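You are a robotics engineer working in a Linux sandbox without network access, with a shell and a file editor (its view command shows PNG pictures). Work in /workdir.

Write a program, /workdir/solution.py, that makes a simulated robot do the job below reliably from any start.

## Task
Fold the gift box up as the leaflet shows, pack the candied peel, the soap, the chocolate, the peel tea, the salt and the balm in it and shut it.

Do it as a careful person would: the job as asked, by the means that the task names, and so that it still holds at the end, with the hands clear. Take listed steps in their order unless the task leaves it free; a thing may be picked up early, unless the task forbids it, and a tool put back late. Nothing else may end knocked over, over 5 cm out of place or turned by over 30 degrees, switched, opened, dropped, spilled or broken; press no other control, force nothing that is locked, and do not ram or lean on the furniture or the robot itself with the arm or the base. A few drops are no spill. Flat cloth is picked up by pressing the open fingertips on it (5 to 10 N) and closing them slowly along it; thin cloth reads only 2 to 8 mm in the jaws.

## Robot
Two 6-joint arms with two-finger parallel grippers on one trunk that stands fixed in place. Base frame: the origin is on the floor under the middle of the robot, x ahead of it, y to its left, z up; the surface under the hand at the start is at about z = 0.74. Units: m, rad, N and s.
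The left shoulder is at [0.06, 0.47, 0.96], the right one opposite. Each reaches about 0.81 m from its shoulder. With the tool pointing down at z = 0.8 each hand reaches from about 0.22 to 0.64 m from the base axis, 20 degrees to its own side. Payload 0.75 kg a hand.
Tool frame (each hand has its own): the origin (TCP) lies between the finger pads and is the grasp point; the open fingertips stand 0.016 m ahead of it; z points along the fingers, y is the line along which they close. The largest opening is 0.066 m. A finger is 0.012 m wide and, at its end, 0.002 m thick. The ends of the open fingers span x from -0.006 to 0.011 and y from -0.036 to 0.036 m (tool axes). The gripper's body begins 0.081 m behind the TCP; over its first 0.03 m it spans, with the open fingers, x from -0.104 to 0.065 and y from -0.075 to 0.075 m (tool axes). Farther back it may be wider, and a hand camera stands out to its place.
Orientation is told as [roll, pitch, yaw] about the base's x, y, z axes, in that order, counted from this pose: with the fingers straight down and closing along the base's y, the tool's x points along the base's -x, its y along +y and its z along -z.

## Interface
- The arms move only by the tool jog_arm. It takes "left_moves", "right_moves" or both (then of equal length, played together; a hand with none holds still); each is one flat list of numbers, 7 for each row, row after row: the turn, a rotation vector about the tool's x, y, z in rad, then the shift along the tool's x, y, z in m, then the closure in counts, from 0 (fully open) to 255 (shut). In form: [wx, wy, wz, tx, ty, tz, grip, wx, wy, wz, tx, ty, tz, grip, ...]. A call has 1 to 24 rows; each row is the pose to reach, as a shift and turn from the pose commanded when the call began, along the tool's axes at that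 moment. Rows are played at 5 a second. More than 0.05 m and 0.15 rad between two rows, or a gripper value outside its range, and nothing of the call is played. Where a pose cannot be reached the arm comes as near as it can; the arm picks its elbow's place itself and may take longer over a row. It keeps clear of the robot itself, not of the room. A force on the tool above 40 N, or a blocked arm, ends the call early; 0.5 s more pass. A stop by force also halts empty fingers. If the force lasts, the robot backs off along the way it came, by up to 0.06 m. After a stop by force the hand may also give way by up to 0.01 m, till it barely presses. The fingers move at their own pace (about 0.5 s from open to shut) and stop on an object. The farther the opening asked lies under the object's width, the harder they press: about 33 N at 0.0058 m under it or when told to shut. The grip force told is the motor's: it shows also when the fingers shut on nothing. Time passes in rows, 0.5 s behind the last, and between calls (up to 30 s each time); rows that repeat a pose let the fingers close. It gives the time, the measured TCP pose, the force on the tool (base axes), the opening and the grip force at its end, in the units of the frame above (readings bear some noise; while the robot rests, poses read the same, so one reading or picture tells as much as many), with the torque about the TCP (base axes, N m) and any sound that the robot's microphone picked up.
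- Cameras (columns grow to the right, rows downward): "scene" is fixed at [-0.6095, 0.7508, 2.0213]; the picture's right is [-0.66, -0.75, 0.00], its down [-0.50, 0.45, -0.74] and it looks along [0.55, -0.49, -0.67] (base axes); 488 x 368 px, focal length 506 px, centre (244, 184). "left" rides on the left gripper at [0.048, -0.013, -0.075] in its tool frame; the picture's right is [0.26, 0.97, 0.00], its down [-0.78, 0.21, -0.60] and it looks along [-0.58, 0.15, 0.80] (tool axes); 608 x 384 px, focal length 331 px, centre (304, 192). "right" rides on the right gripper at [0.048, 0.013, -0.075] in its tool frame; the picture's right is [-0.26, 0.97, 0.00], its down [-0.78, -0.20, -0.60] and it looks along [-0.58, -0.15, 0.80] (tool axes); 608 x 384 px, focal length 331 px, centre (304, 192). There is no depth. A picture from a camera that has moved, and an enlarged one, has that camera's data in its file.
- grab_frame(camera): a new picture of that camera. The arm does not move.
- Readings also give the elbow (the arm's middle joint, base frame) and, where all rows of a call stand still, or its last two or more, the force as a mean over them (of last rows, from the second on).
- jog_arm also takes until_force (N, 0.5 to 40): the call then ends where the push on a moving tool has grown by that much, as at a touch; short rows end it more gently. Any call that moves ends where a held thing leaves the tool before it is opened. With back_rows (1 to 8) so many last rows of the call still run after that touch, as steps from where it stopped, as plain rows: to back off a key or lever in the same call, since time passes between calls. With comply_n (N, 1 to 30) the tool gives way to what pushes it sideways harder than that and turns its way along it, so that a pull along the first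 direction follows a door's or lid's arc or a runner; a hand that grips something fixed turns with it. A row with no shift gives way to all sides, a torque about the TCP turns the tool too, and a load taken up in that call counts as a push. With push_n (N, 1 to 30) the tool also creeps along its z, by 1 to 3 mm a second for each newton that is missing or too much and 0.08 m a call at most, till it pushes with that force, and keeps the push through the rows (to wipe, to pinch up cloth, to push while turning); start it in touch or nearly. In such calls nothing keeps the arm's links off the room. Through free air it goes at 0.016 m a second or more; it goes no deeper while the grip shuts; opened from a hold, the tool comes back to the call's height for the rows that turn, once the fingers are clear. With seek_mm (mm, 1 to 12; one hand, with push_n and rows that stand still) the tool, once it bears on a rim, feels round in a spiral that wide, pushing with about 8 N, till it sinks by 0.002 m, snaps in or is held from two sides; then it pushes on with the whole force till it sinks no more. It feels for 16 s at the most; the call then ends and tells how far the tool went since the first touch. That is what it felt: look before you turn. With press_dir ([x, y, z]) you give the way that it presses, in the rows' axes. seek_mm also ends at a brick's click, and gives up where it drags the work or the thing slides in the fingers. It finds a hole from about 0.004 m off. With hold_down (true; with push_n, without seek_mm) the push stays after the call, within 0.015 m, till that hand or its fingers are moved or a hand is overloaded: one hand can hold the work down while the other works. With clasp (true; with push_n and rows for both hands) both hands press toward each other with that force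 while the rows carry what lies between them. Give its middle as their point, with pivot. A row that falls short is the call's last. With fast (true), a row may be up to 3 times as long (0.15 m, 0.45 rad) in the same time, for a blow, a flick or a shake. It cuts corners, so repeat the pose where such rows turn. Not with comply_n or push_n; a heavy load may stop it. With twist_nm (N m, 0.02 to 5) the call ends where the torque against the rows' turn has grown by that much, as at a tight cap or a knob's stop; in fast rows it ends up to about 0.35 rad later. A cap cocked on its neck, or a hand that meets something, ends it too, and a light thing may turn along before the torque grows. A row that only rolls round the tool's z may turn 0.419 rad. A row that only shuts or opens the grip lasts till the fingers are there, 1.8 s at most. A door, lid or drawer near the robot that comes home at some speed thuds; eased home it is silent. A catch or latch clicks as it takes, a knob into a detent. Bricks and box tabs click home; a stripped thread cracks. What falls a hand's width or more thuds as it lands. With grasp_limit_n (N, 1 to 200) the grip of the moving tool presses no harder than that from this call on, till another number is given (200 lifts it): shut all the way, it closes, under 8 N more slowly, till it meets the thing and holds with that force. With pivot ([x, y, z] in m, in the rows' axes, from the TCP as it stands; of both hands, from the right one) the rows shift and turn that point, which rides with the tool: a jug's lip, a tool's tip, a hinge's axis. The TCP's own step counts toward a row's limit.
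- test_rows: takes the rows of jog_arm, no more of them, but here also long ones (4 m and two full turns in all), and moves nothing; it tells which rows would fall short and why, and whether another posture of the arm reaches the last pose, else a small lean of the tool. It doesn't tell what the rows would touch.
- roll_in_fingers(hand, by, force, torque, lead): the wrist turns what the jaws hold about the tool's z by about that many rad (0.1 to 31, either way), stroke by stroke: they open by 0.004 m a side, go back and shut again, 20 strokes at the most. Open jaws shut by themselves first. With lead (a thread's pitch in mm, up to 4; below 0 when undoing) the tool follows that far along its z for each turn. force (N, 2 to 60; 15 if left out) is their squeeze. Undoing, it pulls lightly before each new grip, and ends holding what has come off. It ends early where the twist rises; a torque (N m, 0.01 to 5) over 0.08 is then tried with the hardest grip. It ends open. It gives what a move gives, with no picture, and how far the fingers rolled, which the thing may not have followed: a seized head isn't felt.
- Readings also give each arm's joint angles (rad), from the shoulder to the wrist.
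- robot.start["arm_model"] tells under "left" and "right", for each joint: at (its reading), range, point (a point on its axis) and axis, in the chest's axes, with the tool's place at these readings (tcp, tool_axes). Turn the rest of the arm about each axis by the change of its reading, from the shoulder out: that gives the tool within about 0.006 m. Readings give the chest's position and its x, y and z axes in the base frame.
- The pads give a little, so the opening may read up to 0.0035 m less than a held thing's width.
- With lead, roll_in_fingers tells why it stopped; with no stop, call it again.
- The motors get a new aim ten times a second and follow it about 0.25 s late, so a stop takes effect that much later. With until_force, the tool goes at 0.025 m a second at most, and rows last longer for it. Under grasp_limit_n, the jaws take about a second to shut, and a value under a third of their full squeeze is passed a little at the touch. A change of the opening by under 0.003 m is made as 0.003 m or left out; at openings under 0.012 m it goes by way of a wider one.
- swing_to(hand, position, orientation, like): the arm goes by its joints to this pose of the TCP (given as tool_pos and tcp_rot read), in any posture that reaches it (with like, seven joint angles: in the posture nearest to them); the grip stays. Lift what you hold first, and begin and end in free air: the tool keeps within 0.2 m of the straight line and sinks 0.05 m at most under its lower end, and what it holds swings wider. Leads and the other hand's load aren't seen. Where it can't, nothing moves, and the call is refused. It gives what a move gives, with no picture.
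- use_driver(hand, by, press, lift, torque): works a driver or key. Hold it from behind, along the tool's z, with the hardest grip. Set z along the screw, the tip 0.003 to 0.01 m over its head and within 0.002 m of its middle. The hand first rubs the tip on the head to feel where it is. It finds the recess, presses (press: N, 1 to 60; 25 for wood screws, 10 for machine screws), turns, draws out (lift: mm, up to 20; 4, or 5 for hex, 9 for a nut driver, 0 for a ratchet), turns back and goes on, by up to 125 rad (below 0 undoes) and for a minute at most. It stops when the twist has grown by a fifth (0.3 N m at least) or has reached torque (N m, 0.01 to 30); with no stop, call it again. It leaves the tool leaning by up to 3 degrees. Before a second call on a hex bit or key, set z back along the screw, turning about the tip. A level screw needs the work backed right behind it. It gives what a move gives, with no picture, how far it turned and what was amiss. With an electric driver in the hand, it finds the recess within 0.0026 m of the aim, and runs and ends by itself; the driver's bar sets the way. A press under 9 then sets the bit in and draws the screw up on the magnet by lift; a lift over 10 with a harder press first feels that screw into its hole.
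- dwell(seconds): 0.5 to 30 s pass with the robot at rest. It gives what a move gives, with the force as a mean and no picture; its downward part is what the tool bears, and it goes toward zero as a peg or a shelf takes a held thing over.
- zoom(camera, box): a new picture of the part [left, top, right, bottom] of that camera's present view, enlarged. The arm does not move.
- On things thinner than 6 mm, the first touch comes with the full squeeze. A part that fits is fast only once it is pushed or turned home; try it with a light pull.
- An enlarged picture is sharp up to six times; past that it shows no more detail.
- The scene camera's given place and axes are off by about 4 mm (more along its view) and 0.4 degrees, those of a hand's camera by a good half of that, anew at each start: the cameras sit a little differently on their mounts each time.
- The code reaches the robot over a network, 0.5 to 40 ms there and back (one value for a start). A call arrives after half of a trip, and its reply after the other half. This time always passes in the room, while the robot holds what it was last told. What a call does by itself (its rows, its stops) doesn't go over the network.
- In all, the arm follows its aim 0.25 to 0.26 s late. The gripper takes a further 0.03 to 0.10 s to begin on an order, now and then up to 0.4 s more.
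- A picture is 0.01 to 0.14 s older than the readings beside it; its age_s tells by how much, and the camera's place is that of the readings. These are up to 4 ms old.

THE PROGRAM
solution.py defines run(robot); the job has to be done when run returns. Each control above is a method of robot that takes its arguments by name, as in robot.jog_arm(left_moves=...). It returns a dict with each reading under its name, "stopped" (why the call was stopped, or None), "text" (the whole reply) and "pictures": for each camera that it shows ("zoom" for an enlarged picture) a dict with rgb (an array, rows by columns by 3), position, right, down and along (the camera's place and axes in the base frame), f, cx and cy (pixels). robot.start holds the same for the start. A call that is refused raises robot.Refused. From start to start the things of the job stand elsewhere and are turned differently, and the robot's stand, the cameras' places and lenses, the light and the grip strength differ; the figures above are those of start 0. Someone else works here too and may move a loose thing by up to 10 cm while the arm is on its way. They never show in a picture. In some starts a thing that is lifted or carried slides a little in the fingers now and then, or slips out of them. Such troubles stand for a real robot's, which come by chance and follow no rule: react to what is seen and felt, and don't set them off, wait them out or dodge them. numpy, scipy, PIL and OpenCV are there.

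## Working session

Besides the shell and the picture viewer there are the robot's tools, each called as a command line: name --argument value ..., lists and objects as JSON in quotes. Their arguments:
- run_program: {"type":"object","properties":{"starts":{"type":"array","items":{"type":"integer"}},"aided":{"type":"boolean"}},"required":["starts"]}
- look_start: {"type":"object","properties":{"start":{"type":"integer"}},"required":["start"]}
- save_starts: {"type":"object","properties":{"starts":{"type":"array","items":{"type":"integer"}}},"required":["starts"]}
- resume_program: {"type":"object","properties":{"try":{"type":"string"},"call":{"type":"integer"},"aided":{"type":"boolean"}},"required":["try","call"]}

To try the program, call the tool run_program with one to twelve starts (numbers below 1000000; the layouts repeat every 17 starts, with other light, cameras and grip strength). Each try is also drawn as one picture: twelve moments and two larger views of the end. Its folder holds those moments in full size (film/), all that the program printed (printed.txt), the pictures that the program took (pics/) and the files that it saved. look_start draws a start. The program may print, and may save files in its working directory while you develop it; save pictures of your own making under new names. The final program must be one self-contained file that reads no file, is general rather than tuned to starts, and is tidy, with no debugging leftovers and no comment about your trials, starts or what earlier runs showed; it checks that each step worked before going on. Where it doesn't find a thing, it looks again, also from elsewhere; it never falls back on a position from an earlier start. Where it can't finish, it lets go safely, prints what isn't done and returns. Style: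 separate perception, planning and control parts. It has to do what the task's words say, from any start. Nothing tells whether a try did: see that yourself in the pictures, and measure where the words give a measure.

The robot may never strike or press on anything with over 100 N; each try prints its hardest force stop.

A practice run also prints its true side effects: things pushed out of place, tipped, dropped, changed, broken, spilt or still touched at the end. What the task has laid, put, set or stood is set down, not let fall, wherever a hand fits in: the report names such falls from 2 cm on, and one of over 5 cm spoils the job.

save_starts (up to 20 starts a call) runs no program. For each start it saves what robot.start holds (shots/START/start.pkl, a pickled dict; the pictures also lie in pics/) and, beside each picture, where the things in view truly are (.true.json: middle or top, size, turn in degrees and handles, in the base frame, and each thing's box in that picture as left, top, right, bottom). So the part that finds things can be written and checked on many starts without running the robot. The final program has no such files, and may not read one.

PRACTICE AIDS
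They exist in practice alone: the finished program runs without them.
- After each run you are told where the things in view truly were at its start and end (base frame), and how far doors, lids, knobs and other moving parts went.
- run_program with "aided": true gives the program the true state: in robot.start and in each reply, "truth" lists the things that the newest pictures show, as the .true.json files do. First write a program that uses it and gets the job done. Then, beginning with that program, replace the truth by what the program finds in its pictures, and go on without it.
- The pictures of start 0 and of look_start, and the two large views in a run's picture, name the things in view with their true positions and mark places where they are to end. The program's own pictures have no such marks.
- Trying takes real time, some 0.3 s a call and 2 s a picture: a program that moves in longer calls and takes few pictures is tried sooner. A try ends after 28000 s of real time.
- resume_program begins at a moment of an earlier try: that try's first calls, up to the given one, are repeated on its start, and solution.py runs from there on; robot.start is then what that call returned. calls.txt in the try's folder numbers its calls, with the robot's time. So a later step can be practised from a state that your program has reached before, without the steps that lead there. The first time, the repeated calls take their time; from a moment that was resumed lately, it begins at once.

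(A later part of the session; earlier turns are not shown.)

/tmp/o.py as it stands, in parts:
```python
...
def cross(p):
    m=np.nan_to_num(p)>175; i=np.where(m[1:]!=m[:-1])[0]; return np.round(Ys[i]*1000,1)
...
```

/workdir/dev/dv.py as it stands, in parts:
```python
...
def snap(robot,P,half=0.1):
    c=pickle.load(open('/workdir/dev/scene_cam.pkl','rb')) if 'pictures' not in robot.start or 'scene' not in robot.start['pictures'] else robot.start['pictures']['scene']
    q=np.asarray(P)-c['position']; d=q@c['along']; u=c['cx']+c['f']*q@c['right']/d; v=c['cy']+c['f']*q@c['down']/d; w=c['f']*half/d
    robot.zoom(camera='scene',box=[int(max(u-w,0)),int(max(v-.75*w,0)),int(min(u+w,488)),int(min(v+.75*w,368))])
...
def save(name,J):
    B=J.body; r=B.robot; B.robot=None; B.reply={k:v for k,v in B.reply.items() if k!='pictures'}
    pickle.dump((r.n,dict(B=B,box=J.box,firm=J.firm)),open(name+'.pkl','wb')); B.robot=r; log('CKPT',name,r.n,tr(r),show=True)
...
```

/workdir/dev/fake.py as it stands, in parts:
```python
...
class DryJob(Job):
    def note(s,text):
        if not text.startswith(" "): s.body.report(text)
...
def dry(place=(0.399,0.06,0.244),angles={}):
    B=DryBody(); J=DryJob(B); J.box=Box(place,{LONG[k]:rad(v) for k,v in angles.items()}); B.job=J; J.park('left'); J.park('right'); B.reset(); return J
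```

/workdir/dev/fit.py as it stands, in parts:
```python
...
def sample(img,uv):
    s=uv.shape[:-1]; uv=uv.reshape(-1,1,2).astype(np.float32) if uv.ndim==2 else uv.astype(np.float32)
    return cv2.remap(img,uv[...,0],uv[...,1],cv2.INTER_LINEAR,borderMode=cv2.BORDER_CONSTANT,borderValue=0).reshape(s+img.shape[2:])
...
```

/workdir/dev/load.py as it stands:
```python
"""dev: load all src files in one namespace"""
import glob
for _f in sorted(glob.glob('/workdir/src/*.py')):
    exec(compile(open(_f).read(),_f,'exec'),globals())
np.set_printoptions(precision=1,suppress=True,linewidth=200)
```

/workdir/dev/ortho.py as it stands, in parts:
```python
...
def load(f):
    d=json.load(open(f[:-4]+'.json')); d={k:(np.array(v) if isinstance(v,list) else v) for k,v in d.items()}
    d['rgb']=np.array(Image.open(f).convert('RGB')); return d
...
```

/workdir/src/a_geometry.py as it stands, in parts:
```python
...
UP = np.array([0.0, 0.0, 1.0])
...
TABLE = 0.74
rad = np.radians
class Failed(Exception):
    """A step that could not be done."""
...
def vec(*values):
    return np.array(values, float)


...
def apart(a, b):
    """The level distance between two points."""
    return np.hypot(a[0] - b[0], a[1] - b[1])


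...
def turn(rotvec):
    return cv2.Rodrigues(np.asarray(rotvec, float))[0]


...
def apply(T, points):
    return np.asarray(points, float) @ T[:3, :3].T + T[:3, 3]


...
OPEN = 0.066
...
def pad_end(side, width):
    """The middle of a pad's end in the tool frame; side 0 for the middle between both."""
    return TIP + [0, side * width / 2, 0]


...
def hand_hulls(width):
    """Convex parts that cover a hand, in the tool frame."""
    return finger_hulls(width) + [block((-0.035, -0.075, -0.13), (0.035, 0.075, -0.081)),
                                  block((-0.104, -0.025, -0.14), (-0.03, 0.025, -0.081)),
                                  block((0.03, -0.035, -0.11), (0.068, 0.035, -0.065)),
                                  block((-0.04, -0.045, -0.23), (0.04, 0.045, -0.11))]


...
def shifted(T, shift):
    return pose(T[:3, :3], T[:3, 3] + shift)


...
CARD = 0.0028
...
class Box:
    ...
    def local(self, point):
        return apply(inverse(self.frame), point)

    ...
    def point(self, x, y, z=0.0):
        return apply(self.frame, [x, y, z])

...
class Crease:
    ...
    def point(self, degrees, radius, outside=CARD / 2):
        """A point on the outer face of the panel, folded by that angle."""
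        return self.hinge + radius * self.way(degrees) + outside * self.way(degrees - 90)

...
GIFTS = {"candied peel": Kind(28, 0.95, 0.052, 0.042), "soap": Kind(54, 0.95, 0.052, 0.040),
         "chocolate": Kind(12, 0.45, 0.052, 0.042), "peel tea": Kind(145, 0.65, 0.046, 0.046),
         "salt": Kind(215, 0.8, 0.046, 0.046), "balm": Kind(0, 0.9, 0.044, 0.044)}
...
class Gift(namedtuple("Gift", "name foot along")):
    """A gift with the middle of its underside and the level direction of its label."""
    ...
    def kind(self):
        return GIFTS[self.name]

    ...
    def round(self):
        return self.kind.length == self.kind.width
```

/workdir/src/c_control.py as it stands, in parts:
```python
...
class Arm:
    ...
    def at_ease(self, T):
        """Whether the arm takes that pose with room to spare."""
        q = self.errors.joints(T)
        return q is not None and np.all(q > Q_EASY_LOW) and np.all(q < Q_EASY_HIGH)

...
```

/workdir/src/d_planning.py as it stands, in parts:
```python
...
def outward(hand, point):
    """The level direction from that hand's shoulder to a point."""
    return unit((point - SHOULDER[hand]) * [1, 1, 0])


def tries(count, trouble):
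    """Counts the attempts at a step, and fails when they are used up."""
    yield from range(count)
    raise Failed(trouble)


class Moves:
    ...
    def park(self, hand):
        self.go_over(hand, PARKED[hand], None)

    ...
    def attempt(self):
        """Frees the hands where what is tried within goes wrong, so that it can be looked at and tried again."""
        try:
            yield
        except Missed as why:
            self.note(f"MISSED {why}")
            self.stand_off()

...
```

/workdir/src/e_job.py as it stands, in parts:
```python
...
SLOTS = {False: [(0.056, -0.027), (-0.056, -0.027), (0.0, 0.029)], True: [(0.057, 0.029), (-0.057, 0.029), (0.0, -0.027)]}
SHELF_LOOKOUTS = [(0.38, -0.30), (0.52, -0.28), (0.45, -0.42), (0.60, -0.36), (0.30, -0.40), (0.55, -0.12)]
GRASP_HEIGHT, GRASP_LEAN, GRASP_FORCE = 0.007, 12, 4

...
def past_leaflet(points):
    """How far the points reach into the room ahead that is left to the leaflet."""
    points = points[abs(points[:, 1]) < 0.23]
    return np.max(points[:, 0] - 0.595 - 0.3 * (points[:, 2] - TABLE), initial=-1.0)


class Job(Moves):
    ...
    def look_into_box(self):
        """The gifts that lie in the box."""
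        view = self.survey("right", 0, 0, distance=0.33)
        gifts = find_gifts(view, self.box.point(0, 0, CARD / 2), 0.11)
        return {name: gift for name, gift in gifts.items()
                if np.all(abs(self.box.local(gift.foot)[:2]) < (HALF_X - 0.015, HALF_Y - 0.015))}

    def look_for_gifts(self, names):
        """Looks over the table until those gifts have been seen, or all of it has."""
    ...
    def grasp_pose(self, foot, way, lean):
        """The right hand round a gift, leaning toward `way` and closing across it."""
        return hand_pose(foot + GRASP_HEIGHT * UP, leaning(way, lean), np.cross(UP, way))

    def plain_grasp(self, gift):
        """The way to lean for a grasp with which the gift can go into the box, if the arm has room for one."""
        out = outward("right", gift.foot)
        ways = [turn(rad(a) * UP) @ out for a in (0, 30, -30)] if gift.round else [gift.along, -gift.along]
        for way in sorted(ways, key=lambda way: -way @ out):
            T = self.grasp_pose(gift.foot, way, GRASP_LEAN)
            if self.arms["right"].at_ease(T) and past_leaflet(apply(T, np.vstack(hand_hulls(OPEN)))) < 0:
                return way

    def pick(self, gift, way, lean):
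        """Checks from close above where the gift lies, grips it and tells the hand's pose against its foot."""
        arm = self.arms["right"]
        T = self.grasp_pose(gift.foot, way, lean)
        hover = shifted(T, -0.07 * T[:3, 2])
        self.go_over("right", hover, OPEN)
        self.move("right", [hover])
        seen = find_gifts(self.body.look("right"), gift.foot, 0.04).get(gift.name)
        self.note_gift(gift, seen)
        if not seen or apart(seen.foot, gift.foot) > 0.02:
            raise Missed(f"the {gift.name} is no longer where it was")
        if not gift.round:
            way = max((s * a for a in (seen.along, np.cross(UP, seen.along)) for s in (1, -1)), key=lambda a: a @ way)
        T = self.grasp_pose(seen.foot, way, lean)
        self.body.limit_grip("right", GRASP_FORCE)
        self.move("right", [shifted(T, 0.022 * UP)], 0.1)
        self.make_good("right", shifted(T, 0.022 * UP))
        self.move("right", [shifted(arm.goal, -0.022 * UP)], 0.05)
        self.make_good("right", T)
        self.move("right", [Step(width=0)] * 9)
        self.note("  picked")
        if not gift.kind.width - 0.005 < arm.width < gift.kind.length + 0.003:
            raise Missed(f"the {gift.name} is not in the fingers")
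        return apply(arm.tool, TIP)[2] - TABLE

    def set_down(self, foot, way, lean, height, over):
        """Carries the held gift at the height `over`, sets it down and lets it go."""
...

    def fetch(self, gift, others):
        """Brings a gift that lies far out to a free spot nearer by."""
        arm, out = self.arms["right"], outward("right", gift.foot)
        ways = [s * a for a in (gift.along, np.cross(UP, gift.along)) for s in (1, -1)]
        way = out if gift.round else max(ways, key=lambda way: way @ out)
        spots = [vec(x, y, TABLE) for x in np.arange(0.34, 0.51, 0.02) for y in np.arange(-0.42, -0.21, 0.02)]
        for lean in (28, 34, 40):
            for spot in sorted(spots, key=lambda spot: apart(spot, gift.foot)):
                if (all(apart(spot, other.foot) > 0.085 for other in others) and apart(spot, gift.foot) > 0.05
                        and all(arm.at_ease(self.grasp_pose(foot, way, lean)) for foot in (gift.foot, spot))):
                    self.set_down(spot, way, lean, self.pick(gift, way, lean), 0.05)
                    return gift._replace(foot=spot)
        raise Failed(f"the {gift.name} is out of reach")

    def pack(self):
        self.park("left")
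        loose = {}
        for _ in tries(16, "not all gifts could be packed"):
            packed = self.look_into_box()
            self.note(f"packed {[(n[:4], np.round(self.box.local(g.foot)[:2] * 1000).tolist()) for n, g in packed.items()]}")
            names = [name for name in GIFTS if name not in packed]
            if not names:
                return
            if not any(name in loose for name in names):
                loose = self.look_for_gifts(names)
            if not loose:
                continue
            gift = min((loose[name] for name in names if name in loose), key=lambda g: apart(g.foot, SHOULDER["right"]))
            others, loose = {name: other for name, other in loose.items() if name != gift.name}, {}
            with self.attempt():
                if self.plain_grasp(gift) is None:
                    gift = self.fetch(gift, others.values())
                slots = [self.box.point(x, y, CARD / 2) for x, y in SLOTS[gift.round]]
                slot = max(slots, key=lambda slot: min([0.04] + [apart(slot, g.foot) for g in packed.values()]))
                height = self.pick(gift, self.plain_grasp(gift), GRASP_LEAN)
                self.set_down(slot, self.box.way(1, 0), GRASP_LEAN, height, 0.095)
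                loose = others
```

```bash
cd /workdir && ls shots | tr '\n' ' '; ls shots/11; ls runs | tail -12; cat dev/an_items.py; cat runs/072_start11/log.txt | cut -c1-200 | head -70
```

```text
0 1 10 11 12 13 14 15 16 2 3 4 5 6 7 8 9 pics
start.pkl
062_start11
063_start11
063_start12
064_start11
065_start11
066_start11
067_start11
068_start11
069_start11
070_start11
071_start11
072_start11
import sys; sys.path.insert(0,'/workdir/dev')
from dv import *
import glob
names=['candied peel','soap','chocolate','peel tea','salt','balm']
best={n:[] for n in names}
for i in range(17):
    S=pickle.load(open(f'/workdir/shots/{i}/start.pkl','rb')); pic=S['pictures']['right']
    t=json.load(open(f'/workdir/shots/{i}/pics/000_right.true.json')); t=t if isinstance(t,list) else t.get('things',t)
    arm=Arm('right',S); v=View(pic,'right',arm.told_mount,OPEN,arm.errors)
    for x in t:
        if x['name'] in best:
            g=np.stack(np.meshgrid(np.arange(-90,90),np.arange(-90,90)),-1)*0.0005
            F=on_table(*x['centre'][:2],rad(x['yaw']),x['size'][2])
            uv=v.project(apply(F,np.concatenate([g*[1,-1],np.zeros((180,180,1))],-1)))
            vis=sample(1-v.hidden,uv)[40:140,40:140].mean()
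            if vis>0.9: best[x['name']].append((i,sample(v.rgb,uv)))
W=np.zeros((180*6,180*9,3),np.uint8)
for r,n in enumerate(names):
    for c,(i,im) in enumerate(best[n][:9]): W[r*180:r*180+180,c*180:c*180+180]=im
Image.fromarray(W).save('/workdir/m.png')
  STOP 637 stopped in row 1 (left hand): the force on the tool passed its limit at 40 N (the readings
[638] MISSED the left hand met something: (420.0,36.3,4.8) RS=89 LS=89 RBE=90 LBE=87 RFE=90 LFE=90 FW=90 WT=79 IW=101 sh=0.99 | box [0.422, 0.039, 0.742] y5 t0 LS=89 RBE=86.2 LBE=86.7
[644] left lid wing force 13: (419.8,37.0,4.7) RS=89 LS=89 RBE=90 LBE=87 RFE=90 LFE=90 FW=90 WT=79 IW=101 LW=-2 sh=0.98 | box [0.422, 0.039, 0.742] y5 t0 LS=89 RBE=86.2 LBE=86.7
  STOP 656 stopped in row 1 (left hand): the force on the tool passed its limit at 40 N (the readings
[657] MISSED the left hand met something: (419.8,37.0,4.7) RS=89 LS=89 RBE=90 LBE=87 RFE=90 LFE=90 FW=90 WT=79 IW=101 LW=-2 sh=0.98 | box [0.422, 0.039, 0.742] y5 t0 LS=89 RBE=86.2 LBE=86.7
[663] left lid wing force 10: (419.8,36.8,4.6) RS=89 LS=89 RBE=91 LBE=87 RFE=90 LFE=90 FW=90 WT=79 IW=101 LW=-1 sh=0.99 | box [0.422, 0.039, 0.742] y5 t0 LS=89 RBE=86.2 LBE=86.7
  STOP 673 stopped in row 1 (left hand): the force on the tool passed its limit at 40 N (the readings
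[674] MISSED the left hand met something: (419.8,36.8,4.6) RS=89 LS=89 RBE=91 LBE=87 RFE=90 LFE=90 FW=90 WT=79 IW=101 LW=-1 sh=0.99 | box [0.422, 0.039, 0.742] y5 t0 LS=89 RBE=86.2 LBE=86.7
[680] left lid wing force 9: (420.0,37.0,4.7) RS=89 LS=89 RBE=91 LBE=87 RFE=90 LFE=90 FW=90 WT=79 IW=101 LW=-2 sh=0.97 | box [0.422, 0.039, 0.742] y5 t0 LS=89 RBE=86.2 LBE=86.7
  STOP 693 stopped in row 1 (left hand): the force on the tool passed its limit at 40 N (the readings
[694] MISSED the left hand met something: (420.0,37.0,4.7) RS=89 LS=89 RBE=91 LBE=87 RFE=90 LFE=90 FW=90 WT=79 IW=101 LW=-2 sh=0.97 | box [0.422, 0.039, 0.742] y5 t0 LS=89 RBE=86.2 LBE=86.7
[700] left lid wing force 9: (419.5,36.9,4.7) RS=89 LS=89 RBE=92 LBE=87 RFE=90 LFE=90 FW=90 WT=79 IW=101 LW=-4 sh=0.96 | box [0.422, 0.039, 0.742] y5 t0 LS=89 RBE=86.2 LBE=86.7
[718]   level -2.3 rise 0.59: L w=60.3 sq=0 F=26 e=[-1.5 -0.3  1.1] | 
[719]   touch: L w=55.0 sq=7 F=10 e=[ 2.3 -0.1  1. ] | 
[722]   held 53 back 13.3 grip 46.0: L w=46.6 sq=0 F=13 e=[ 0.4 -0.5 -2.2] | 
[728] left lid wing force 9: (421.1,36.1,4.2) RS=89 LS=89 RBE=92 LBE=87 RFE=90 LFE=90 FW=90 WT=79 IW=101 LW=14 sh=0.99 | box [0.423, 0.038, 0.742] y5 t0 LS=89 RBE=86.2 LBE=86.7 LW=10.8
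[736]   touch: L w=63.0 sq=7 F=23 e=[-0.6  0.2  1. ] | 
[738]   held 71 back 17.9 grip 46.2: L w=46.8 sq=3 F=12 e=[-2.4 -0.6 -0.9] | 
[744] left lid wing force 9: (427.5,32.7,3.0) RS=89 LS=89 RBE=92 LBE=87 RFE=90 LFE=90 FW=90 WT=79 IW=101 LW=34 sh=0.98 | box [0.429, 0.034, 0.742] y3 t0 LS=89 RBE=86.2 LBE=86.7 LW=31.5
[758]   touch: L w=60.9 sq=7 F=20 e=[-0.5 -0.   0.9] | 
[759]   rolled: L w=28.3 sq=0 F=13 e=[ 2.2 -0.2 -1.2] | 
  STOP 761 stopped in row 7 (left hand): the held thing left the tool; the commanded pose is now the 
[763]   held 157 back 23.6 grip 7.2: L w=7.8 sq=3 F=21 e=[-4.4 -0.1 -0.8] | 
[770] left lid wing force 9: (434.0,29.3,2.4) RS=89 LS=89 RBE=93 LBE=87 RFE=90 LFE=90 FW=90 WT=79 IW=101 LW=79 sh=0.97 | box [0.435, 0.031, 0.742] y3 t0 LS=89 RBE=86.2 LBE=86.7 LW=87.1
[791]   level -1.6 rise 0.64: L w=60.9 sq=0 F=16 e=[-0.2 -0.   2.1] | 
[792]   touch: L w=59.6 sq=6 F=14 e=[-0.4  0.2  1.2] | 
[795]   held 53 back 13.9 grip 46.4: L w=45.8 sq=0 F=13 e=[-3.6  0.4 -2.8] | 
[801] right lid wing force 16: (431.5,26.5,3.0) RS=89 LS=89 RBE=93 LBE=87 RFE=90 LFE=90 FW=90 WT=79 IW=101 RW=4 LW=80 sh=0.94 | box [0.433, 0.029, 0.742] y3 t0 LS=89 RBE=86.2 LBE=86.7 RW=4.4 LW=87
[818]   level -1.9 rise 0.45: L w=60.7 sq=0 F=18 e=[0.7 0.2 1.6] | 
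[819]   touch: L w=60.1 sq=7 F=16 e=[-0.4  0.2  1.1] | 
[822]   held 53 back 13.7 grip 46.3: L w=47.9 sq=5 F=16 e=[ 1.6  1.8 -1.7] | 
[828] right lid wing force 19: (428.2,26.3,4.3) RS=89 LS=89 RBE=94 LBE=87 RFE=90 LFE=90 FW=90 WT=79 IW=101 RW=25 LW=80 sh=0.90 | box [0.43, 0.028, 0.742] y5 t0 LS=89 RBE=86.2 LBE=86.7 RW=27.3 LW=87
[835]   touch: L w=61.7 sq=6 F=18 e=[-0.7 -0.1  1.1] | 
[837]   held 88 back 21.3 grip 39.5: L w=39.9 sq=3 F=23 e=[-1.5 -0.1 -1.3] | 
[843] right lid wing force 19: (427.7,26.7,4.2) RS=89 LS=89 RBE=94 LBE=87 RFE=90 LFE=90 FW=90 WT=79 IW=101 RW=57 LW=83 sh=0.90 | box [0.43, 0.028, 0.742] y5 t0 LS=89 RBE=86.2 LBE=86.7 RW=55.2 LW=87
[850]   touch: L w=48.3 sq=3 F=16 e=[-2.8 -0.4  1. ] | 
[851]   rolled: L w=29.8 sq=0 F=26 e=[-3.2  0.1 -1.9] | 
[854]   held 165 back 31.7 grip 7.3: L w=10.3 sq=11 F=22 e=[ 1.4  0.3 -0.1] | 
[860] right lid wing force 19: (426.3,26.2,4.7) RS=89 LS=89 RBE=95 LBE=87 RFE=90 LFE=90 FW=90 WT=79 IW=101 RW=95 LW=86 sh=0.92 | box [0.428, 0.028, 0.742] y5 t0 LS=89 RBE=86.2 LBE=86.7 RW=93.5 LW=86.9
[878]   level -1.6 rise 0.64: L w=59.6 sq=0 F=30 e=[-0.3 -1.4  1.6] | 
[879]   touch: L w=59.2 sq=7 F=20 e=[ 0.  -0.2  0.8] | 
[882]   held 53 back 13.4 grip 45.3: L w=45.1 sq=0 F=19 e=[-0.2 -2.8 -2.6] | 
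[888] lid flap force 16: (426.6,24.4,5.1) RS=89 LS=89 RBE=95 LBE=87 RFE=90 LFE=90 FW=90 WT=79 IW=101 RW=94 LW=88 FLAP=12 sh=0.88 | box [0.428, 0.027, 0.742] y5 t0 LS=89 RBE=86.2 LBE=86.7 RW=93.4 LW=86
[895]   touch: L w=59.2 sq=7 F=30 e=[-0.4 -0.1  0.7] | 
[897]   held 68 back 15.4 grip 45.0: L w=48.5 sq=6 F=21 e=[ 0.2 -0.2 -0.3] | 
[903] lid flap force 16: (427.0,23.8,5.0) RS=89 LS=89 RBE=95 LBE=87 RFE=90 LFE=90 FW=90 WT=79 IW=101 RW=94 LW=88 FLAP=41 sh=0.89 | box [0.429, 0.026, 0.742] y5 t0 LS=89 RBE=86.2 LBE=86.7 RW=93.4 LW=86
[913]   touch: L w=54.4 sq=3 F=24 e=[ 0.1 -2.7  0.5] | 
[915]   held 95 back 27.6 grip 32.0: L w=31.5 sq=0 F=20 e=[ 0.2 -3.1 -0.9] | 
[921] lid flap force 16: (428.6,21.5,5.0) RS=89 LS=89 RBE=95 LBE=87 RFE=90 LFE=90 FW=90 WT=79 IW=101 RW=94 LW=87 FLAP=60 sh=0.83 | box [0.43, 0.024, 0.742] y5 t0 LS=88.9 RBE=86.2 LBE=86.7 RW=93.4 LW=8
CKPT crease_lid 921 box [0.43, 0.024, 0.742] y5 t0 LS=88.9 RBE=86.2 LBE=86.7 RW=93.4 LW=86.9 FLAP=60.4
[932]   gripped: L w=2.1 sq=15 F=3 e=[ 0.6  0.3 -0.7] | box [0.429, 0.024, 0.742] y5 t0 LS=88.9 RBE=86.2 LBE=86.7 FW=89.6 WT=78.6 IW=100.5 LW=86.9
[955]   gripped: L w=2.3 sq=16 F=5 e=[-2.5 -0.4 -1.6] R w=0.0 sq=0 F=13 e=[-0.5 -0.7 -3.1] | box [0.36, -0.016, 0.742] y0 t0 RS=89.4 LS=88.9 FW=89.8 WT=78.6 IW=100.5 RW=93.4 LW=86.9 FLAP=57.8
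[959]   lifted: L w=2.3 sq=15 F=12 e=[ 1.5  4.6 -0.2] R w=0.0 sq=0 F=15 e=[-0.4 -0.7 -3.2] | box [0.361, -0.016, 0.741] y0 t0 RS=89.4 LS=88.9 FW=89.8 WT=78.6 IW=100.5 LID=25.1 RW=93.4 LW=86.9 FLAP=64.
[963]   let go: L w=26.2 sq=0 F=5 e=[ 0.1 -0.2  0.4] R w=0.0 sq=0 F=15 e=[-0.4 -0.7 -3.1] | box [0.36, -0.015, 0.741] y0 t0 RS=89.4 LS=88.9 FW=89.7 WT=78.6 IW=100.5 LID=9 RW=93.4 LW=86.9 FLAP=60.5
[968]   under: L w=0.4 sq=0 F=9 e=[ 3.2  5.6 -3.1] R w=0.0 sq=0 F=15 e=[-0.4 -0.7 -3.2] | box [0.36, -0.016, 0.741] y0 t0 RBE=86.2 FW=89.9 WT=78.5 IW=100.6 BW=22.6 LID=23.9 RW=93.4 LW=86.9 FLAP=61.7
[971]   wall 30 36: L w=0.4 sq=0 F=9 e=[ 4.6  3.7 -0.4] R w=0.0 sq=0 F=14 e=[-0.4 -0.7 -3.2] | box [0.361, -0.016, 0.742] y0 t0 RBE=86.2 FW=90.4 WT=78.5 IW=100.7 BW=35.3 LID=22.9 RW=93.4 LW=86.9 FLAP=
[974]   wall 45 33: L w=0.4 sq=0 F=8 e=[ 3.5  2.4 -0.3] R w=0.0 sq=0 F=14 e=[-0.3 -0.9 -3.2] | box [0.361, -0.016, 0.742] y0 t1 RBE=86.7 FW=90.5 WT=78.5 IW=100.7 BW=49.4 LID=20.9 RW=93.4 LW=86.9 FLAP=
[977]   wall 60 32: L w=0.6 sq=0 F=9 e=[ 3.   1.9 -0.1] R w=0.0 sq=0 F=15 e=[-0.3 -0.9 -3.2] | box [0.361, -0.016, 0.742] y0 t1 RBE=87.9 LBE=87.6 FW=90.4 WT=78.5 IW=100.7 BW=64 LID=20.5 RW=93.4 LW=86.
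[979]   wall 75 30: L w=0.6 sq=0 F=9 e=[ 1.9  1.7 -1.5] R w=0.0 sq=0 F=14 e=[-0.3 -0.9 -3.2] | box [0.361, -0.016, 0.742] y0 t0 RBE=88.8 LBE=88.7 FW=89.9 WT=78.4 IW=100.7 BW=77.9 LID=20.4 RW=93.4 LW=8
[983]   wall 90 28: L w=0.8 sq=0 F=10 e=[7.7 4.3 1. ] R w=0.0 sq=0 F=14 e=[-0.3 -0.8 -3.2] | box [0.361, -0.016, 0.742] y0 t0 RBE=90 LBE=90.1 FW=90.2 WT=78.4 IW=100.7 BW=90.5 LID=23.5 RW=93.4 LW=86.9
[985]   held: L w=0.8 sq=0 F=10 e=[7.3 4.3 0.8] R w=0.0 sq=0 F=14 e=[-0.4 -0.9 -3.2] | box [0.36, -0.016, 0.742] y0 t0 RBE=90 LBE=90.1 FW=90.3 WT=78.4 IW=100.7 BW=90.5 LID=23.5 RW=93.4 LW=86.9
[991] back wall: (358.6,-18.9,-0.0) RS=89 LS=89 RBE=94 LBE=88 RFE=90 LFE=90 FW=90 WT=79 IW=101 BW=45 LID=8 RW=95 LW=87 FLAP=60 sh=0.79 | box [0.36, -0.016, 0.741] y0 t0 LS=88.9 FW=89.6 WT=78.4 IW=100.
CKPT raise_back_wall 991 box [0.36, -0.016, 0.741] y0 t0 LS=88.9 FW=89.6 WT=78.4 IW=100.7 LID=10.5 RW=93.4 LW=86.9 FLAP=60.8
[995] packed []: (358.8,-18.9,-0.1) RS=89 LS=89 RBE=94 LBE=88 RFE=90 LFE=90 FW=90 WT=79 IW=101 BW=45 LID=8 RW=95 LW=87 FLAP=60 sh=0.96 | box [0.36, -0.016, 0.741] y0 t0 RS=89.4 LS=88.9 LBE=90 FW=89.6 
FAILED the peel tea is out of reach
```

```bash
cd /workdir && sed -n '1,3p;625,700p' runs/072_start11/calls.txt | cut -c1-220; ls shots/pics | head; ls shots/0; ls runs/072_start11 | head -20
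```

```text
1 2.3 s swing_to
2 3.6 s swing_to
3 6.1 s jog_arm
625 919.1 s jog_arm
626 920.0 s jog_arm
627 921.3 s jog_arm
628 922.6 s jog_arm
629 923.3 s jog_arm
630 924.1 s jog_arm
631 924.8 s jog_arm
632 925.5 s jog_arm
633 926.8 s jog_arm
634 927.8 s jog_arm
635 928.5 s jog_arm
636 929.2 s jog_arm
637 930.1 s jog_arm
638 930.9 s jog_arm
639 933.0 s jog_arm
640 934.1 s jog_arm
641 934.9 s swing_to
642 936.4 s jog_arm
643 937.4 s dwell
644 937.5 s grab_frame
645 938.5 s jog_arm
646 940.0 s jog_arm
647 940.9 s jog_arm
648 942.3 s jog_arm
649 943.5 s jog_arm
650 944.4 s jog_arm
651 945.1 s jog_arm
652 945.9 s jog_arm
653 947.2 s jog_arm
654 948.2 s jog_arm
655 949.1 s jog_arm
656 950.5 s jog_arm
657 951.2 s jog_arm
658 953.3 s jog_arm
659 954.5 s jog_arm
660 955.2 s swing_to
661 956.7 s jog_arm
662 957.7 s dwell
663 957.8 s grab_frame
664 958.7 s jog_arm
665 960.3 s jog_arm
666 961.2 s jog_arm
667 962.5 s jog_arm
668 963.9 s jog_arm
669 964.8 s jog_arm
670 965.5 s jog_arm
671 966.2 s jog_arm
672 967.5 s jog_arm
673 968.4 s jog_arm
674 969.1 s jog_arm
675 971.2 s jog_arm
676 972.4 s jog_arm
677 973.1 s swing_to
678 974.6 s jog_arm
679 975.7 s dwell
680 975.7 s grab_frame
681 976.7 s jog_arm
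682 978.2 s jog_arm
683 979.2 s jog_arm
684 980.7 s jog_arm
685 981.4 s jog_arm
686 982.1 s jog_arm
687 982.9 s jog_arm
688 983.6 s jog_arm
689 984.9 s jog_arm
690 985.8 s jog_arm
691 986.8 s jog_arm
692 987.5 s jog_arm
693 988.4 s jog_arm
694 989.1 s jog_arm
695 991.2 s jog_arm
696 992.4 s jog_arm
697 993.1 s swing_to
698 994.9 s jog_arm
699 995.9 s dwell
700 995.9 s grab_frame
pics
start.pkl
calls.txt
crease_lid.pkl
film.png
log.txt
ov0623.png
ov0644.png
ov0663.png
ov0680.png
ov0700.png
ov0728.png
ov0744.png
ov0770.png
ov0801.png
ov0828.png
ov0843.png
ov0860.png
ov0888.png
ov0903.png
ov0921.png
ov0939.pngls: cannot access 'shots/pics': No such file or directory
```

```bash
cd /workdir && cat > dev/items.py <<'E'
import json,glob
NAMES6=['candied peel','soap','chocolate','peel tea','salt','balm']
def things(i):
    d={}
    for f in glob.glob(f'/workdir/shots/{i}/pics/*.true.json'):
        t=json.load(open(f)); t=t if isinstance(t,list) else t.get('things',t)
        for x in t: d[x['name']]=x
    return d
if __name__=='__main__':
    for i in range(17):
        d=things(i)
        print(i,' '.join(f"{n[:4]}({d[n]['centre'][0]*1000:.0f},{d[n]['centre'][1]*1000:.0f},{d[n]['yaw']:.0f})" if n in d else n[:4]+'?' for n in NAMES6),[ (n,x['centre']) for n,x in d.items() if n not in NAMES6 and 'gift box' not in n])
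    d=things(0); [print(d[n]) for n in NAMES6 if n in d]
E
python3 dev/items.py
```

```text
0 cand(307,-250,-78) soap(458,-260,-114) choc(572,-211,-71) peel(346,-360,-88) salt(421,-405,-118) balm(502,-364,-120) []
1 cand(346,-233,-97) soap(449,-249,-114) choc(554,-250,-62) peel(351,-367,-64) salt(451,-364,-63) balm(546,-335,-86) []
2 cand(309,-199,-111) soap(463,-271,-102) choc(562,-198,-105) peel(315,-298,-112) salt(437,-386,-81) balm(535,-369,-60) []
3 cand(336,-234,-115) soap(477,-219,-124) choc(555,-181,-68) peel(368,-338,-103) salt(475,-369,-107) balm(556,-395,-84) []
4 cand(307,-187,-95) soap(443,-245,-67) choc(544,-182,-108) peel(327,-365,-91) salt(472,-333,-110) balm(607,-383,-98) []
5 cand(417,-326,-83) soap(416,-241,-87) choc(527,-213,-124) peel(304,-327,-110) salt(482,-343,-89) balm(474,-428,-95) []
6 cand(327,-249,-100) soap(422,-281,-116) choc(522,-210,-70) peel(313,-406,-65) salt(478,-360,-120) balm(564,-335,-72) []
7 cand(298,-204,-103) soap(438,-287,-113) choc(573,-278,-107) peel(328,-335,-109) salt(450,-369,-99) balm(543,-412,-53) []
8 cand(322,-166,-49) soap(422,-227,-117) choc(535,-246,-99) peel(304,-289,-80) salt(431,-378,-131) balm(665,-231,-74) []
9 cand(345,-164,-108) soap(423,-224,-83) choc(505,-253,-48) peel(316,-251,-110) salt(440,-331,-97) balm(534,-349,-82) []
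10 cand(308,-198,-66) soap(424,-257,-59) choc(573,-305,-68) peel(324,-322,-48) salt(442,-396,-65) balm(574,-399,-69) []
11 cand(353,-230,-71) soap(479,-242,-123) choc(572,-156,-77) peel(299,-372,-97) salt(419,-365,-114) balm(607,-331,-76) []
12 cand(304,-248,-97) soap(474,-271,-92) choc(569,-226,-63) peel(312,-329,-111) salt(436,-361,-113) balm(533,-360,-56) []
13 cand(309,-191,-110) soap(437,-241,-74) choc(509,-238,-64) peel(384,-360,-59) salt(473,-399,-68) balm(543,-327,-88) []
14 cand(337,-272,-93) soap(433,-247,-82) choc(549,-245,-107) peel(297,-384,-77) salt(418,-355,-74) balm(594,-359,-74) []
15 cand(326,-240,-54) soap(411,-225,-84) choc(552,-191,-80) peel(384,-332,-71) salt(457,-362,-79) balm(539,-351,-91) []
16 cand(372,-277,-108) soap(462,-286,-101) choc(545,-204,-91) peel(298,-327,-92) salt(442,-394,-105) balm(617,-294,-106) []
{'name': 'candied peel', 'centre': [0.307, -0.25, 0.749], 'size': [0.052, 0.042, 0.018], 'yaw': -78.0, 'tilt': 0, 'foot_top_z': [0.74, 0.758]}
{'name': 'soap', 'centre': [0.458, -0.26, 0.749], 'size': [0.052, 0.04, 0.018], 'yaw': -114.0, 'tilt': 0, 'foot_top_z': [0.74, 0.758], 'box': [0, 70, 22, 111]}
{'name': 'chocolate', 'centre': [0.572, -0.211, 0.748], 'size': [0.052, 0.042, 0.017], 'yaw': -71.0, 'tilt': 0, 'foot_top_z': [0.74, 0.757]}
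{'name': 'peel tea', 'centre': [0.346, -0.36, 0.749], 'size': [0.046, 0.046, 0.018], 'yaw': -88.0, 'tilt': 0, 'foot_top_z': [0.74, 0.758]}
{'name': 'salt', 'centre': [0.421, -0.405, 0.749], 'size': [0.046, 0.046, 0.018], 'yaw': -118.0, 'tilt': 0, 'foot_top_z': [0.74, 0.758]}
{'name': 'balm', 'centre': [0.502, -0.364, 0.748], 'size': [0.044, 0.044, 0.017], 'yaw': -120.0, 'tilt': 0, 'foot_top_z': [0.74, 0.757]}
```

View /workdir/runs/072_start11/film.png

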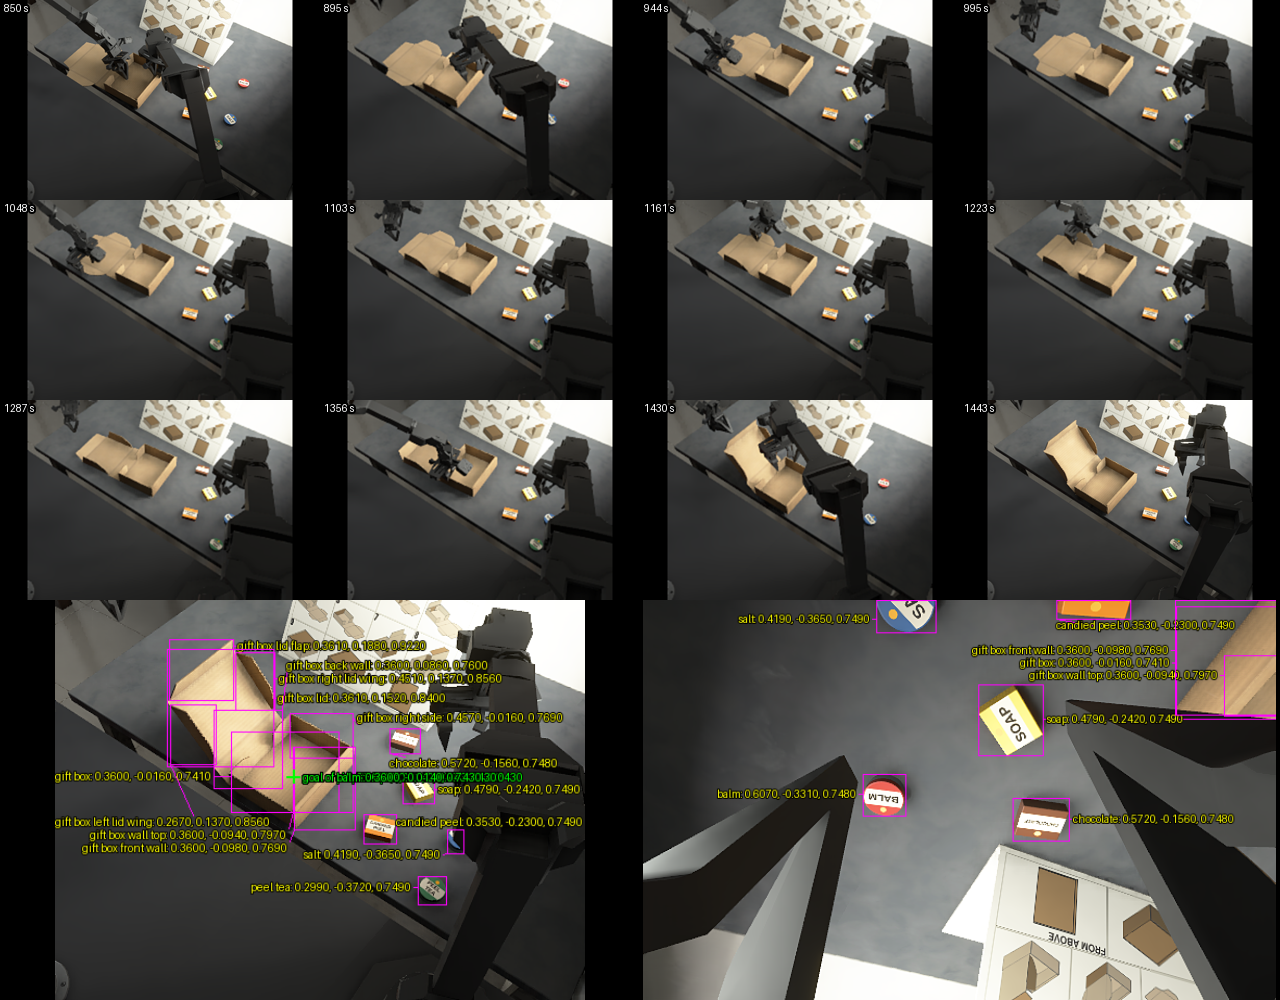

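```bash
cd /workdir && python3 - <<'E'
import re
p='src/e_job.py'; s=open(p).read()
a=s.index('    def plain_grasp(self'); b=s.index('    def pick(self')
s=s[:a]+'''    def can_grasp(self, foot, way, lean, others):
        """Whether the arm reaches that grasp, with the hand clear of the leaflet, the box and the other gifts."""
        T = self.grasp_pose(foot, way, lean)
        tips = [apply(T, pad_end(side, OPEN + 0.008)) for side in (1, -1)]
        return (all(self.arms["right"].at_ease(shifted(T, height * UP)) for height in (0, 0.08))
                and past_leaflet(apply(T, np.vstack(hand_hulls(OPEN)))) < 0
                and all(other.gap_to(tip) > 0.008 for other in others for tip in tips))

    def plain_grasp(self, gift, others):
        """The way and lean of a grasp with which the gift can go into the box, if there is room for one."""
        out = outward("right", gift.foot)
        ways = [turn(rad(a) * UP) @ out for a in range(-120, 121, 30)] if gift.round else [gift.along, -gift.along]
        grasps = [(way, lean) for lean in (12, 18) for way in sorted(ways, key=lambda way: -way @ out)]
        return next((grasp for grasp in grasps if self.can_grasp(gift.foot, *grasp, others)), None)

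'''+s[b:]
a=s.index('    def fetch(self')
s=s[:a]+'''    def fetch(self, gift, others):
        """Brings a gift that lies far out or hemmed in to a free spot near by."""
        out = outward("right", gift.foot)
        first = out if gift.round else gift.along
        ways = [turn(rad(a) * UP) @ first for a in range(0, 360, 30 if gift.round else 90)]
        spots = [vec(x, y, TABLE) for x in np.arange(0.34, 0.51, 0.02) for y in np.arange(-0.42, -0.21, 0.02)]
        spots = [spot for spot in sorted(spots, key=lambda spot: apart(spot, gift.foot))
                 if apart(spot, gift.foot) > 0.05 and all(apart(spot, other.foot) > 0.08 for other in others)]
        for lean in (12, 28, 34, 40):
            for way in sorted(ways, key=lambda way: -way @ out):
                if self.can_grasp(gift.foot, way, lean, others):
                    for spot in spots:
                        if self.can_grasp(spot, way, lean, others):
                            self.set_down(spot, way, lean, self.pick(gift, way, lean), 0.06)
                            return gift._replace(foot=spot)
        raise Failed(f"the {gift.name} is out of reach")

    def pack(self):
        self.park("left")
        loose = {}
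        for _ in tries(24, "not all gifts could be packed"):
            packed = self.look_into_box()
            self.note(f"packed {[(n[:4], np.round(self.box.local(g.foot)[:2] * 1000).tolist()) for n, g in packed.items()]}")
            names = [name for name in GIFTS if name not in packed]
            if not names:
                return
            if names[0] not in loose:
                loose = self.look_for_gifts(names)
            if names[0] not in loose:
                continue
            others, loose = loose, {}
            gift = others.pop(names[0])
            with self.attempt():
                if not self.plain_grasp(gift, others.values()):
                    gift = self.fetch(gift, others.values())
                way, lean = self.plain_grasp(gift, others.values())
                slots = [self.box.point(x, y, CARD / 2) for x, y in SLOTS[gift.round]]
                slot = max(slots, key=lambda slot: min([0.04] + [apart(slot, g.foot) for g in packed.values()]))
                self.set_down(slot, self.box.way(1, 0), lean, self.pick(gift, way, lean), 0.095)
                loose = others
'''
s=s.replace('GRASP_HEIGHT, GRASP_LEAN, GRASP_FORCE = 0.007, 12, 4','GRASP_HEIGHT, GRASP_FORCE = 0.007, 4')
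open(p,'w').write(s)
p='src/a_geometry.py'; s=open(p).read()
s+='''
    def gap_to(self, point):
        """The level distance from the gift's rim to a point."""
        if self.round:
            return apart(point, self.foot) - self.kind.width / 2
        offset = [(point - self.foot) @ way for way in (self.along, np.cross(UP, self.along))]
        return np.max(np.abs(offset) - vec(self.kind.length, self.kind.width) / 2)
'''
open(p,'w').write(s)
E
cat > dev/t4.py <<'E'
import sys; sys.path.insert(0,'/workdir/dev')
from fake import *
from items import *
ANG=dict(RS=89,LS=89,RBE=90,LBE=90,RFE=90,LFE=90,FW=90,WT=79,IW=101,BW=45,LID=10,RW=92,LW=88,FLAP=58)
for i in range(17):
    d=things(i); J=dry((0.36,-0.02,0),ANG)
    G={n:Gift(n,vec(*d[n]['centre'][:2],TABLE),vec(np.cos(rad(d[n]['yaw'])),np.sin(rad(d[n]['yaw'])),0)) for n in NAMES6}
    out=[]
    for n in NAMES6:
        g=G.pop(n); p=J.plain_grasp(g,G.values())
        if not p:
            J.pick=lambda g,w,l:(out.append(f'fetch{l}'),0.007)[1]; J.set_down=lambda *a:None
            try: g=J.fetch(g,G.values()); p=J.plain_grasp(g,G.values())
            except Failed as e: out.append(str(e))
        out.append(p and f"{np.degrees(np.arctan2(p[0][1],p[0][0])):.0f}/{p[1]}")
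    print(i,out)
E
cd /tmp && python3 /workdir/dev/t4.py
```

```text
0 ['102/12', '66/12', 'the chocolate is out of reach', None, '-39/12', '10/12', '13/12']
1 ['83/12', '66/12', '-62/12', '79/12', '15/12', '16/12']
2 ['69/12', '78/12', 'fetch28', '75/12', '-26/12', '13/12', '12/12']
3 ['65/12', '56/12', 'the chocolate is out of reach', None, '-7/12', '14/12', '9/12']
4 ['85/12', '113/12', '72/12', '81/12', '18/12', '9/12']
5 ['97/12', '93/12', '56/12', '-30/12', '17/12', '6/12']
6 ['80/12', '64/12', '110/12', '74/12', '15/12', '15/12']
7 ['77/12', '67/12', '73/12', '-33/12', '15/12', '7/12']
8 ['131/12', '63/12', '81/12', '97/12', '14/12', 'the balm is out of reach', None]
9 ['72/12', '97/12', '-48/12', '71/12', '20/12', '14/12']
10 ['114/12', '-59/12', '-68/12', '-31/12', '11/12', '8/12']
11 ['109/12', '57/12', 'fetch34', '103/12', '-38/12', '16/12', '14/12']
12 ['83/12', '88/12', 'the chocolate is out of reach', None, '-31/12', '16/12', '13/12']
13 ['70/12', '106/12', '116/12', '-11/12', '10/12', '16/12']
14 ['87/12', '98/12', '73/12', '-40/12', '18/12', '12/12']
15 ['126/12', '96/12', 'fetch28', '100/12', '23/12', '15/12', '14/12']
16 ['72/12', '79/12', '89/12', '-29/12', '11/12', '18/12']
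```

```bash
cd /workdir && cat > dev/an_leaf.py <<'E'
import sys; sys.path.insert(0,'/workdir/dev')
from dv import *
ims=[]
for i in range(17):
    S=pickle.load(open(f'/workdir/shots/{i}/start.pkl','rb')); c=S['pictures']['scene']; im=c['rgb'].copy()
    im=cv2.resize(im,None,fx=2,fy=2,interpolation=cv2.INTER_CUBIC)
    def px(P):
        q=np.asarray(P)-c['position']; d=q@c['along']; return (int(2*(c['cx']+c['f']*q@c['right']/d)),int(2*(c['cy']+c['f']*q@c['down']/d)))
    for x in (0.6,0.65,0.7): cv2.line(im,px((x,-0.3,TABLE)),px((x,0.3,TABLE)),(255,0,0),1)
    for y in (-0.3,-0.2,-0.1,0,0.1,0.2,0.3): cv2.line(im,px((0.55,y,TABLE)),px((0.7,y,TABLE)),(0,255,0) if y else (0,0,255),1)
    cv2.putText(im,str(i),(340,30),0,1,(255,0,255),2)
    ims.append(im[0:420,330:860])
ims.append(ims[0]*0)
Image.fromarray(np.vstack([np.hstack(ims[k:k+3]) for k in (0,3,6)])).save('/workdir/m.png')
E
cd /tmp && python3 /workdir/dev/an_leaf.py
```

```text
(no output)
```

View /workdir/m.png

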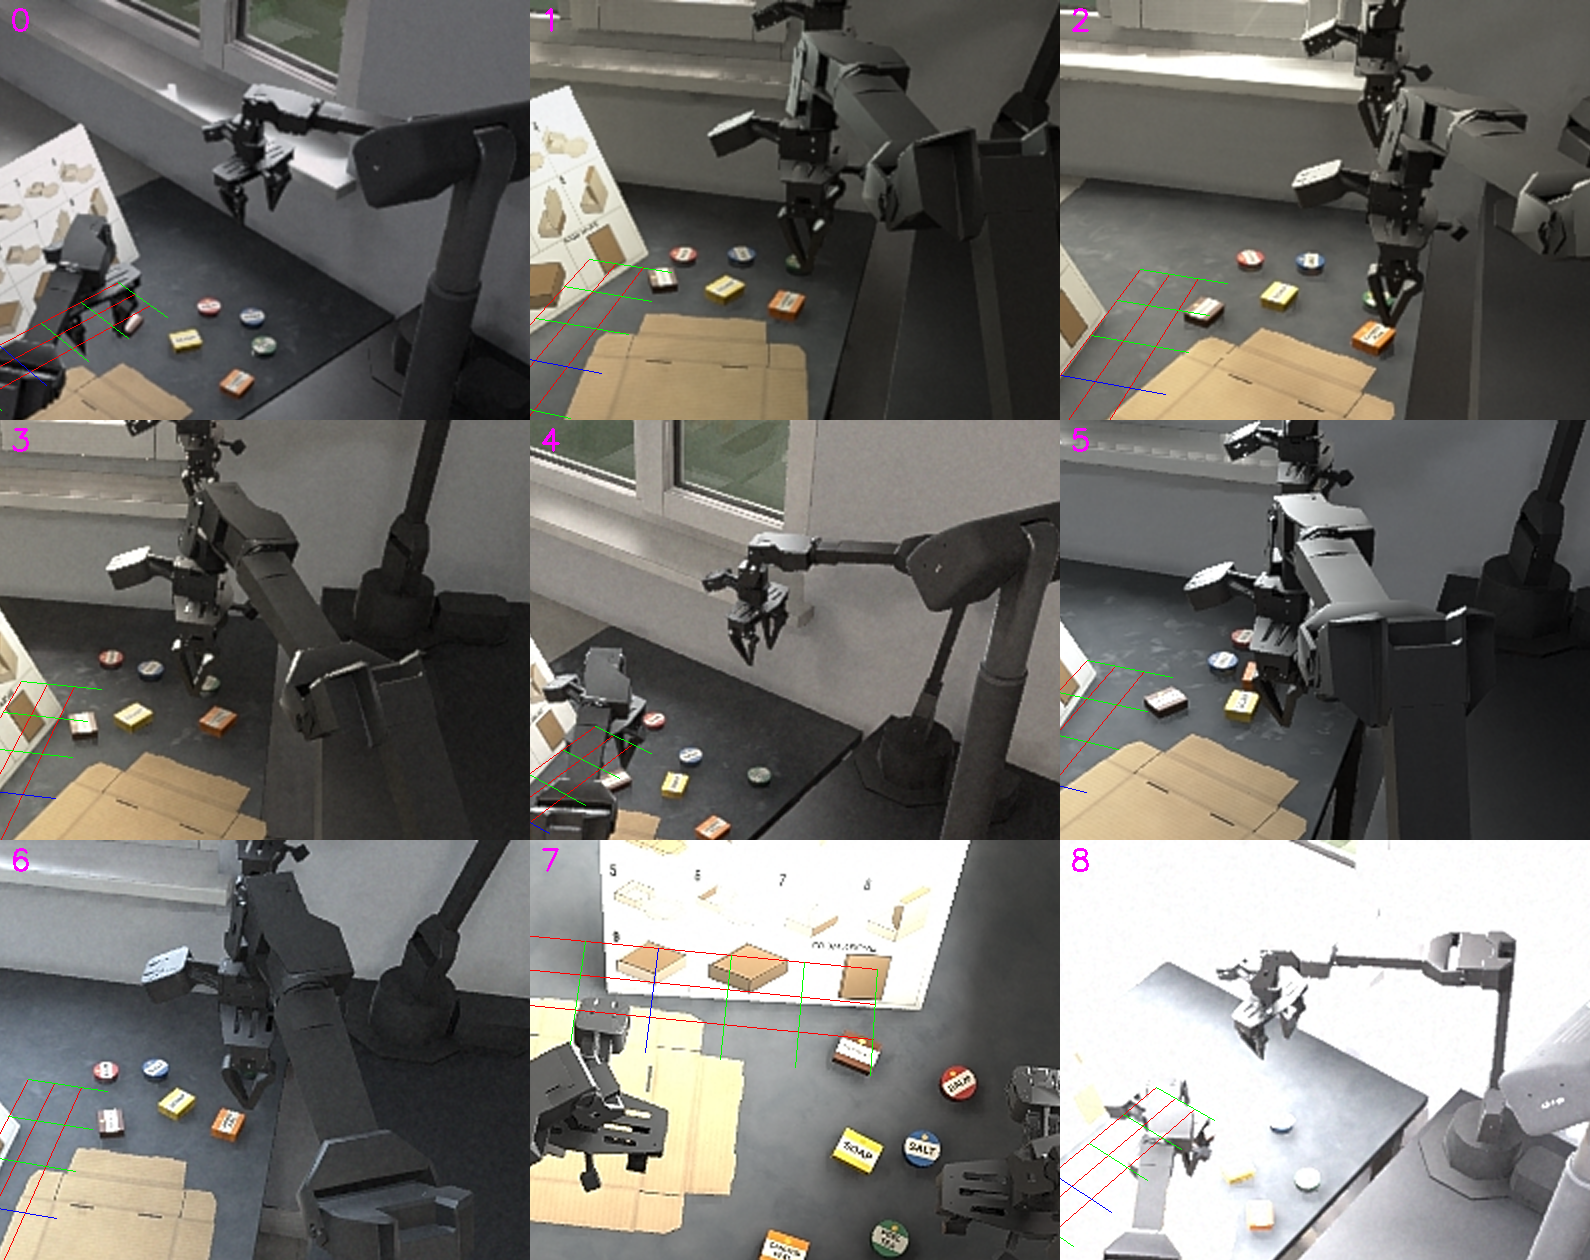

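```bash
cd /workdir && cat > dev/an_leaf.py <<'E'
import sys; sys.path.insert(0,'/workdir/dev')
from dv import *
ims=[]
for i in range(17):
    S=pickle.load(open(f'/workdir/shots/{i}/start.pkl','rb')); c=S['pictures']['scene']
    xs=np.arange(0.85,0.2,-0.0025); ys=np.arange(0.55,-0.55,-0.0025)
    P=np.stack(np.broadcast_arrays(xs[:,None],ys[None],TABLE),-1); q=P-c['position']; d=q@c['along']
    uv=np.stack([c['cx']+c['f']*(q@c['right'])/d,c['cy']+c['f']*(q@c['down'])/d],-1)
    im=sample(c['rgb'],uv).copy()
    for x in (0.6,0.7): cv2.line(im,(0,int((0.85-x)/0.0025)),(500,int((0.85-x)/0.0025)),(255,0,0),1)
    for y in (-0.4,-0.2,0,0.2,0.4): cv2.line(im,(int((0.55-y)/0.0025),0),(int((0.55-y)/0.0025),110),(0,255,0) if y else (0,0,255),1)
    cv2.putText(im,str(i),(5,30),0,1,(255,0,255),2)
    ims.append(im)
ims.append(ims[0]*0)
Image.fromarray(np.vstack([np.hstack(ims[k:k+3]) for k in range(0,18,3)])).save('/workdir/m.png')
E
cd /tmp && python3 /workdir/dev/an_leaf.py
```

```text
(no output)
```

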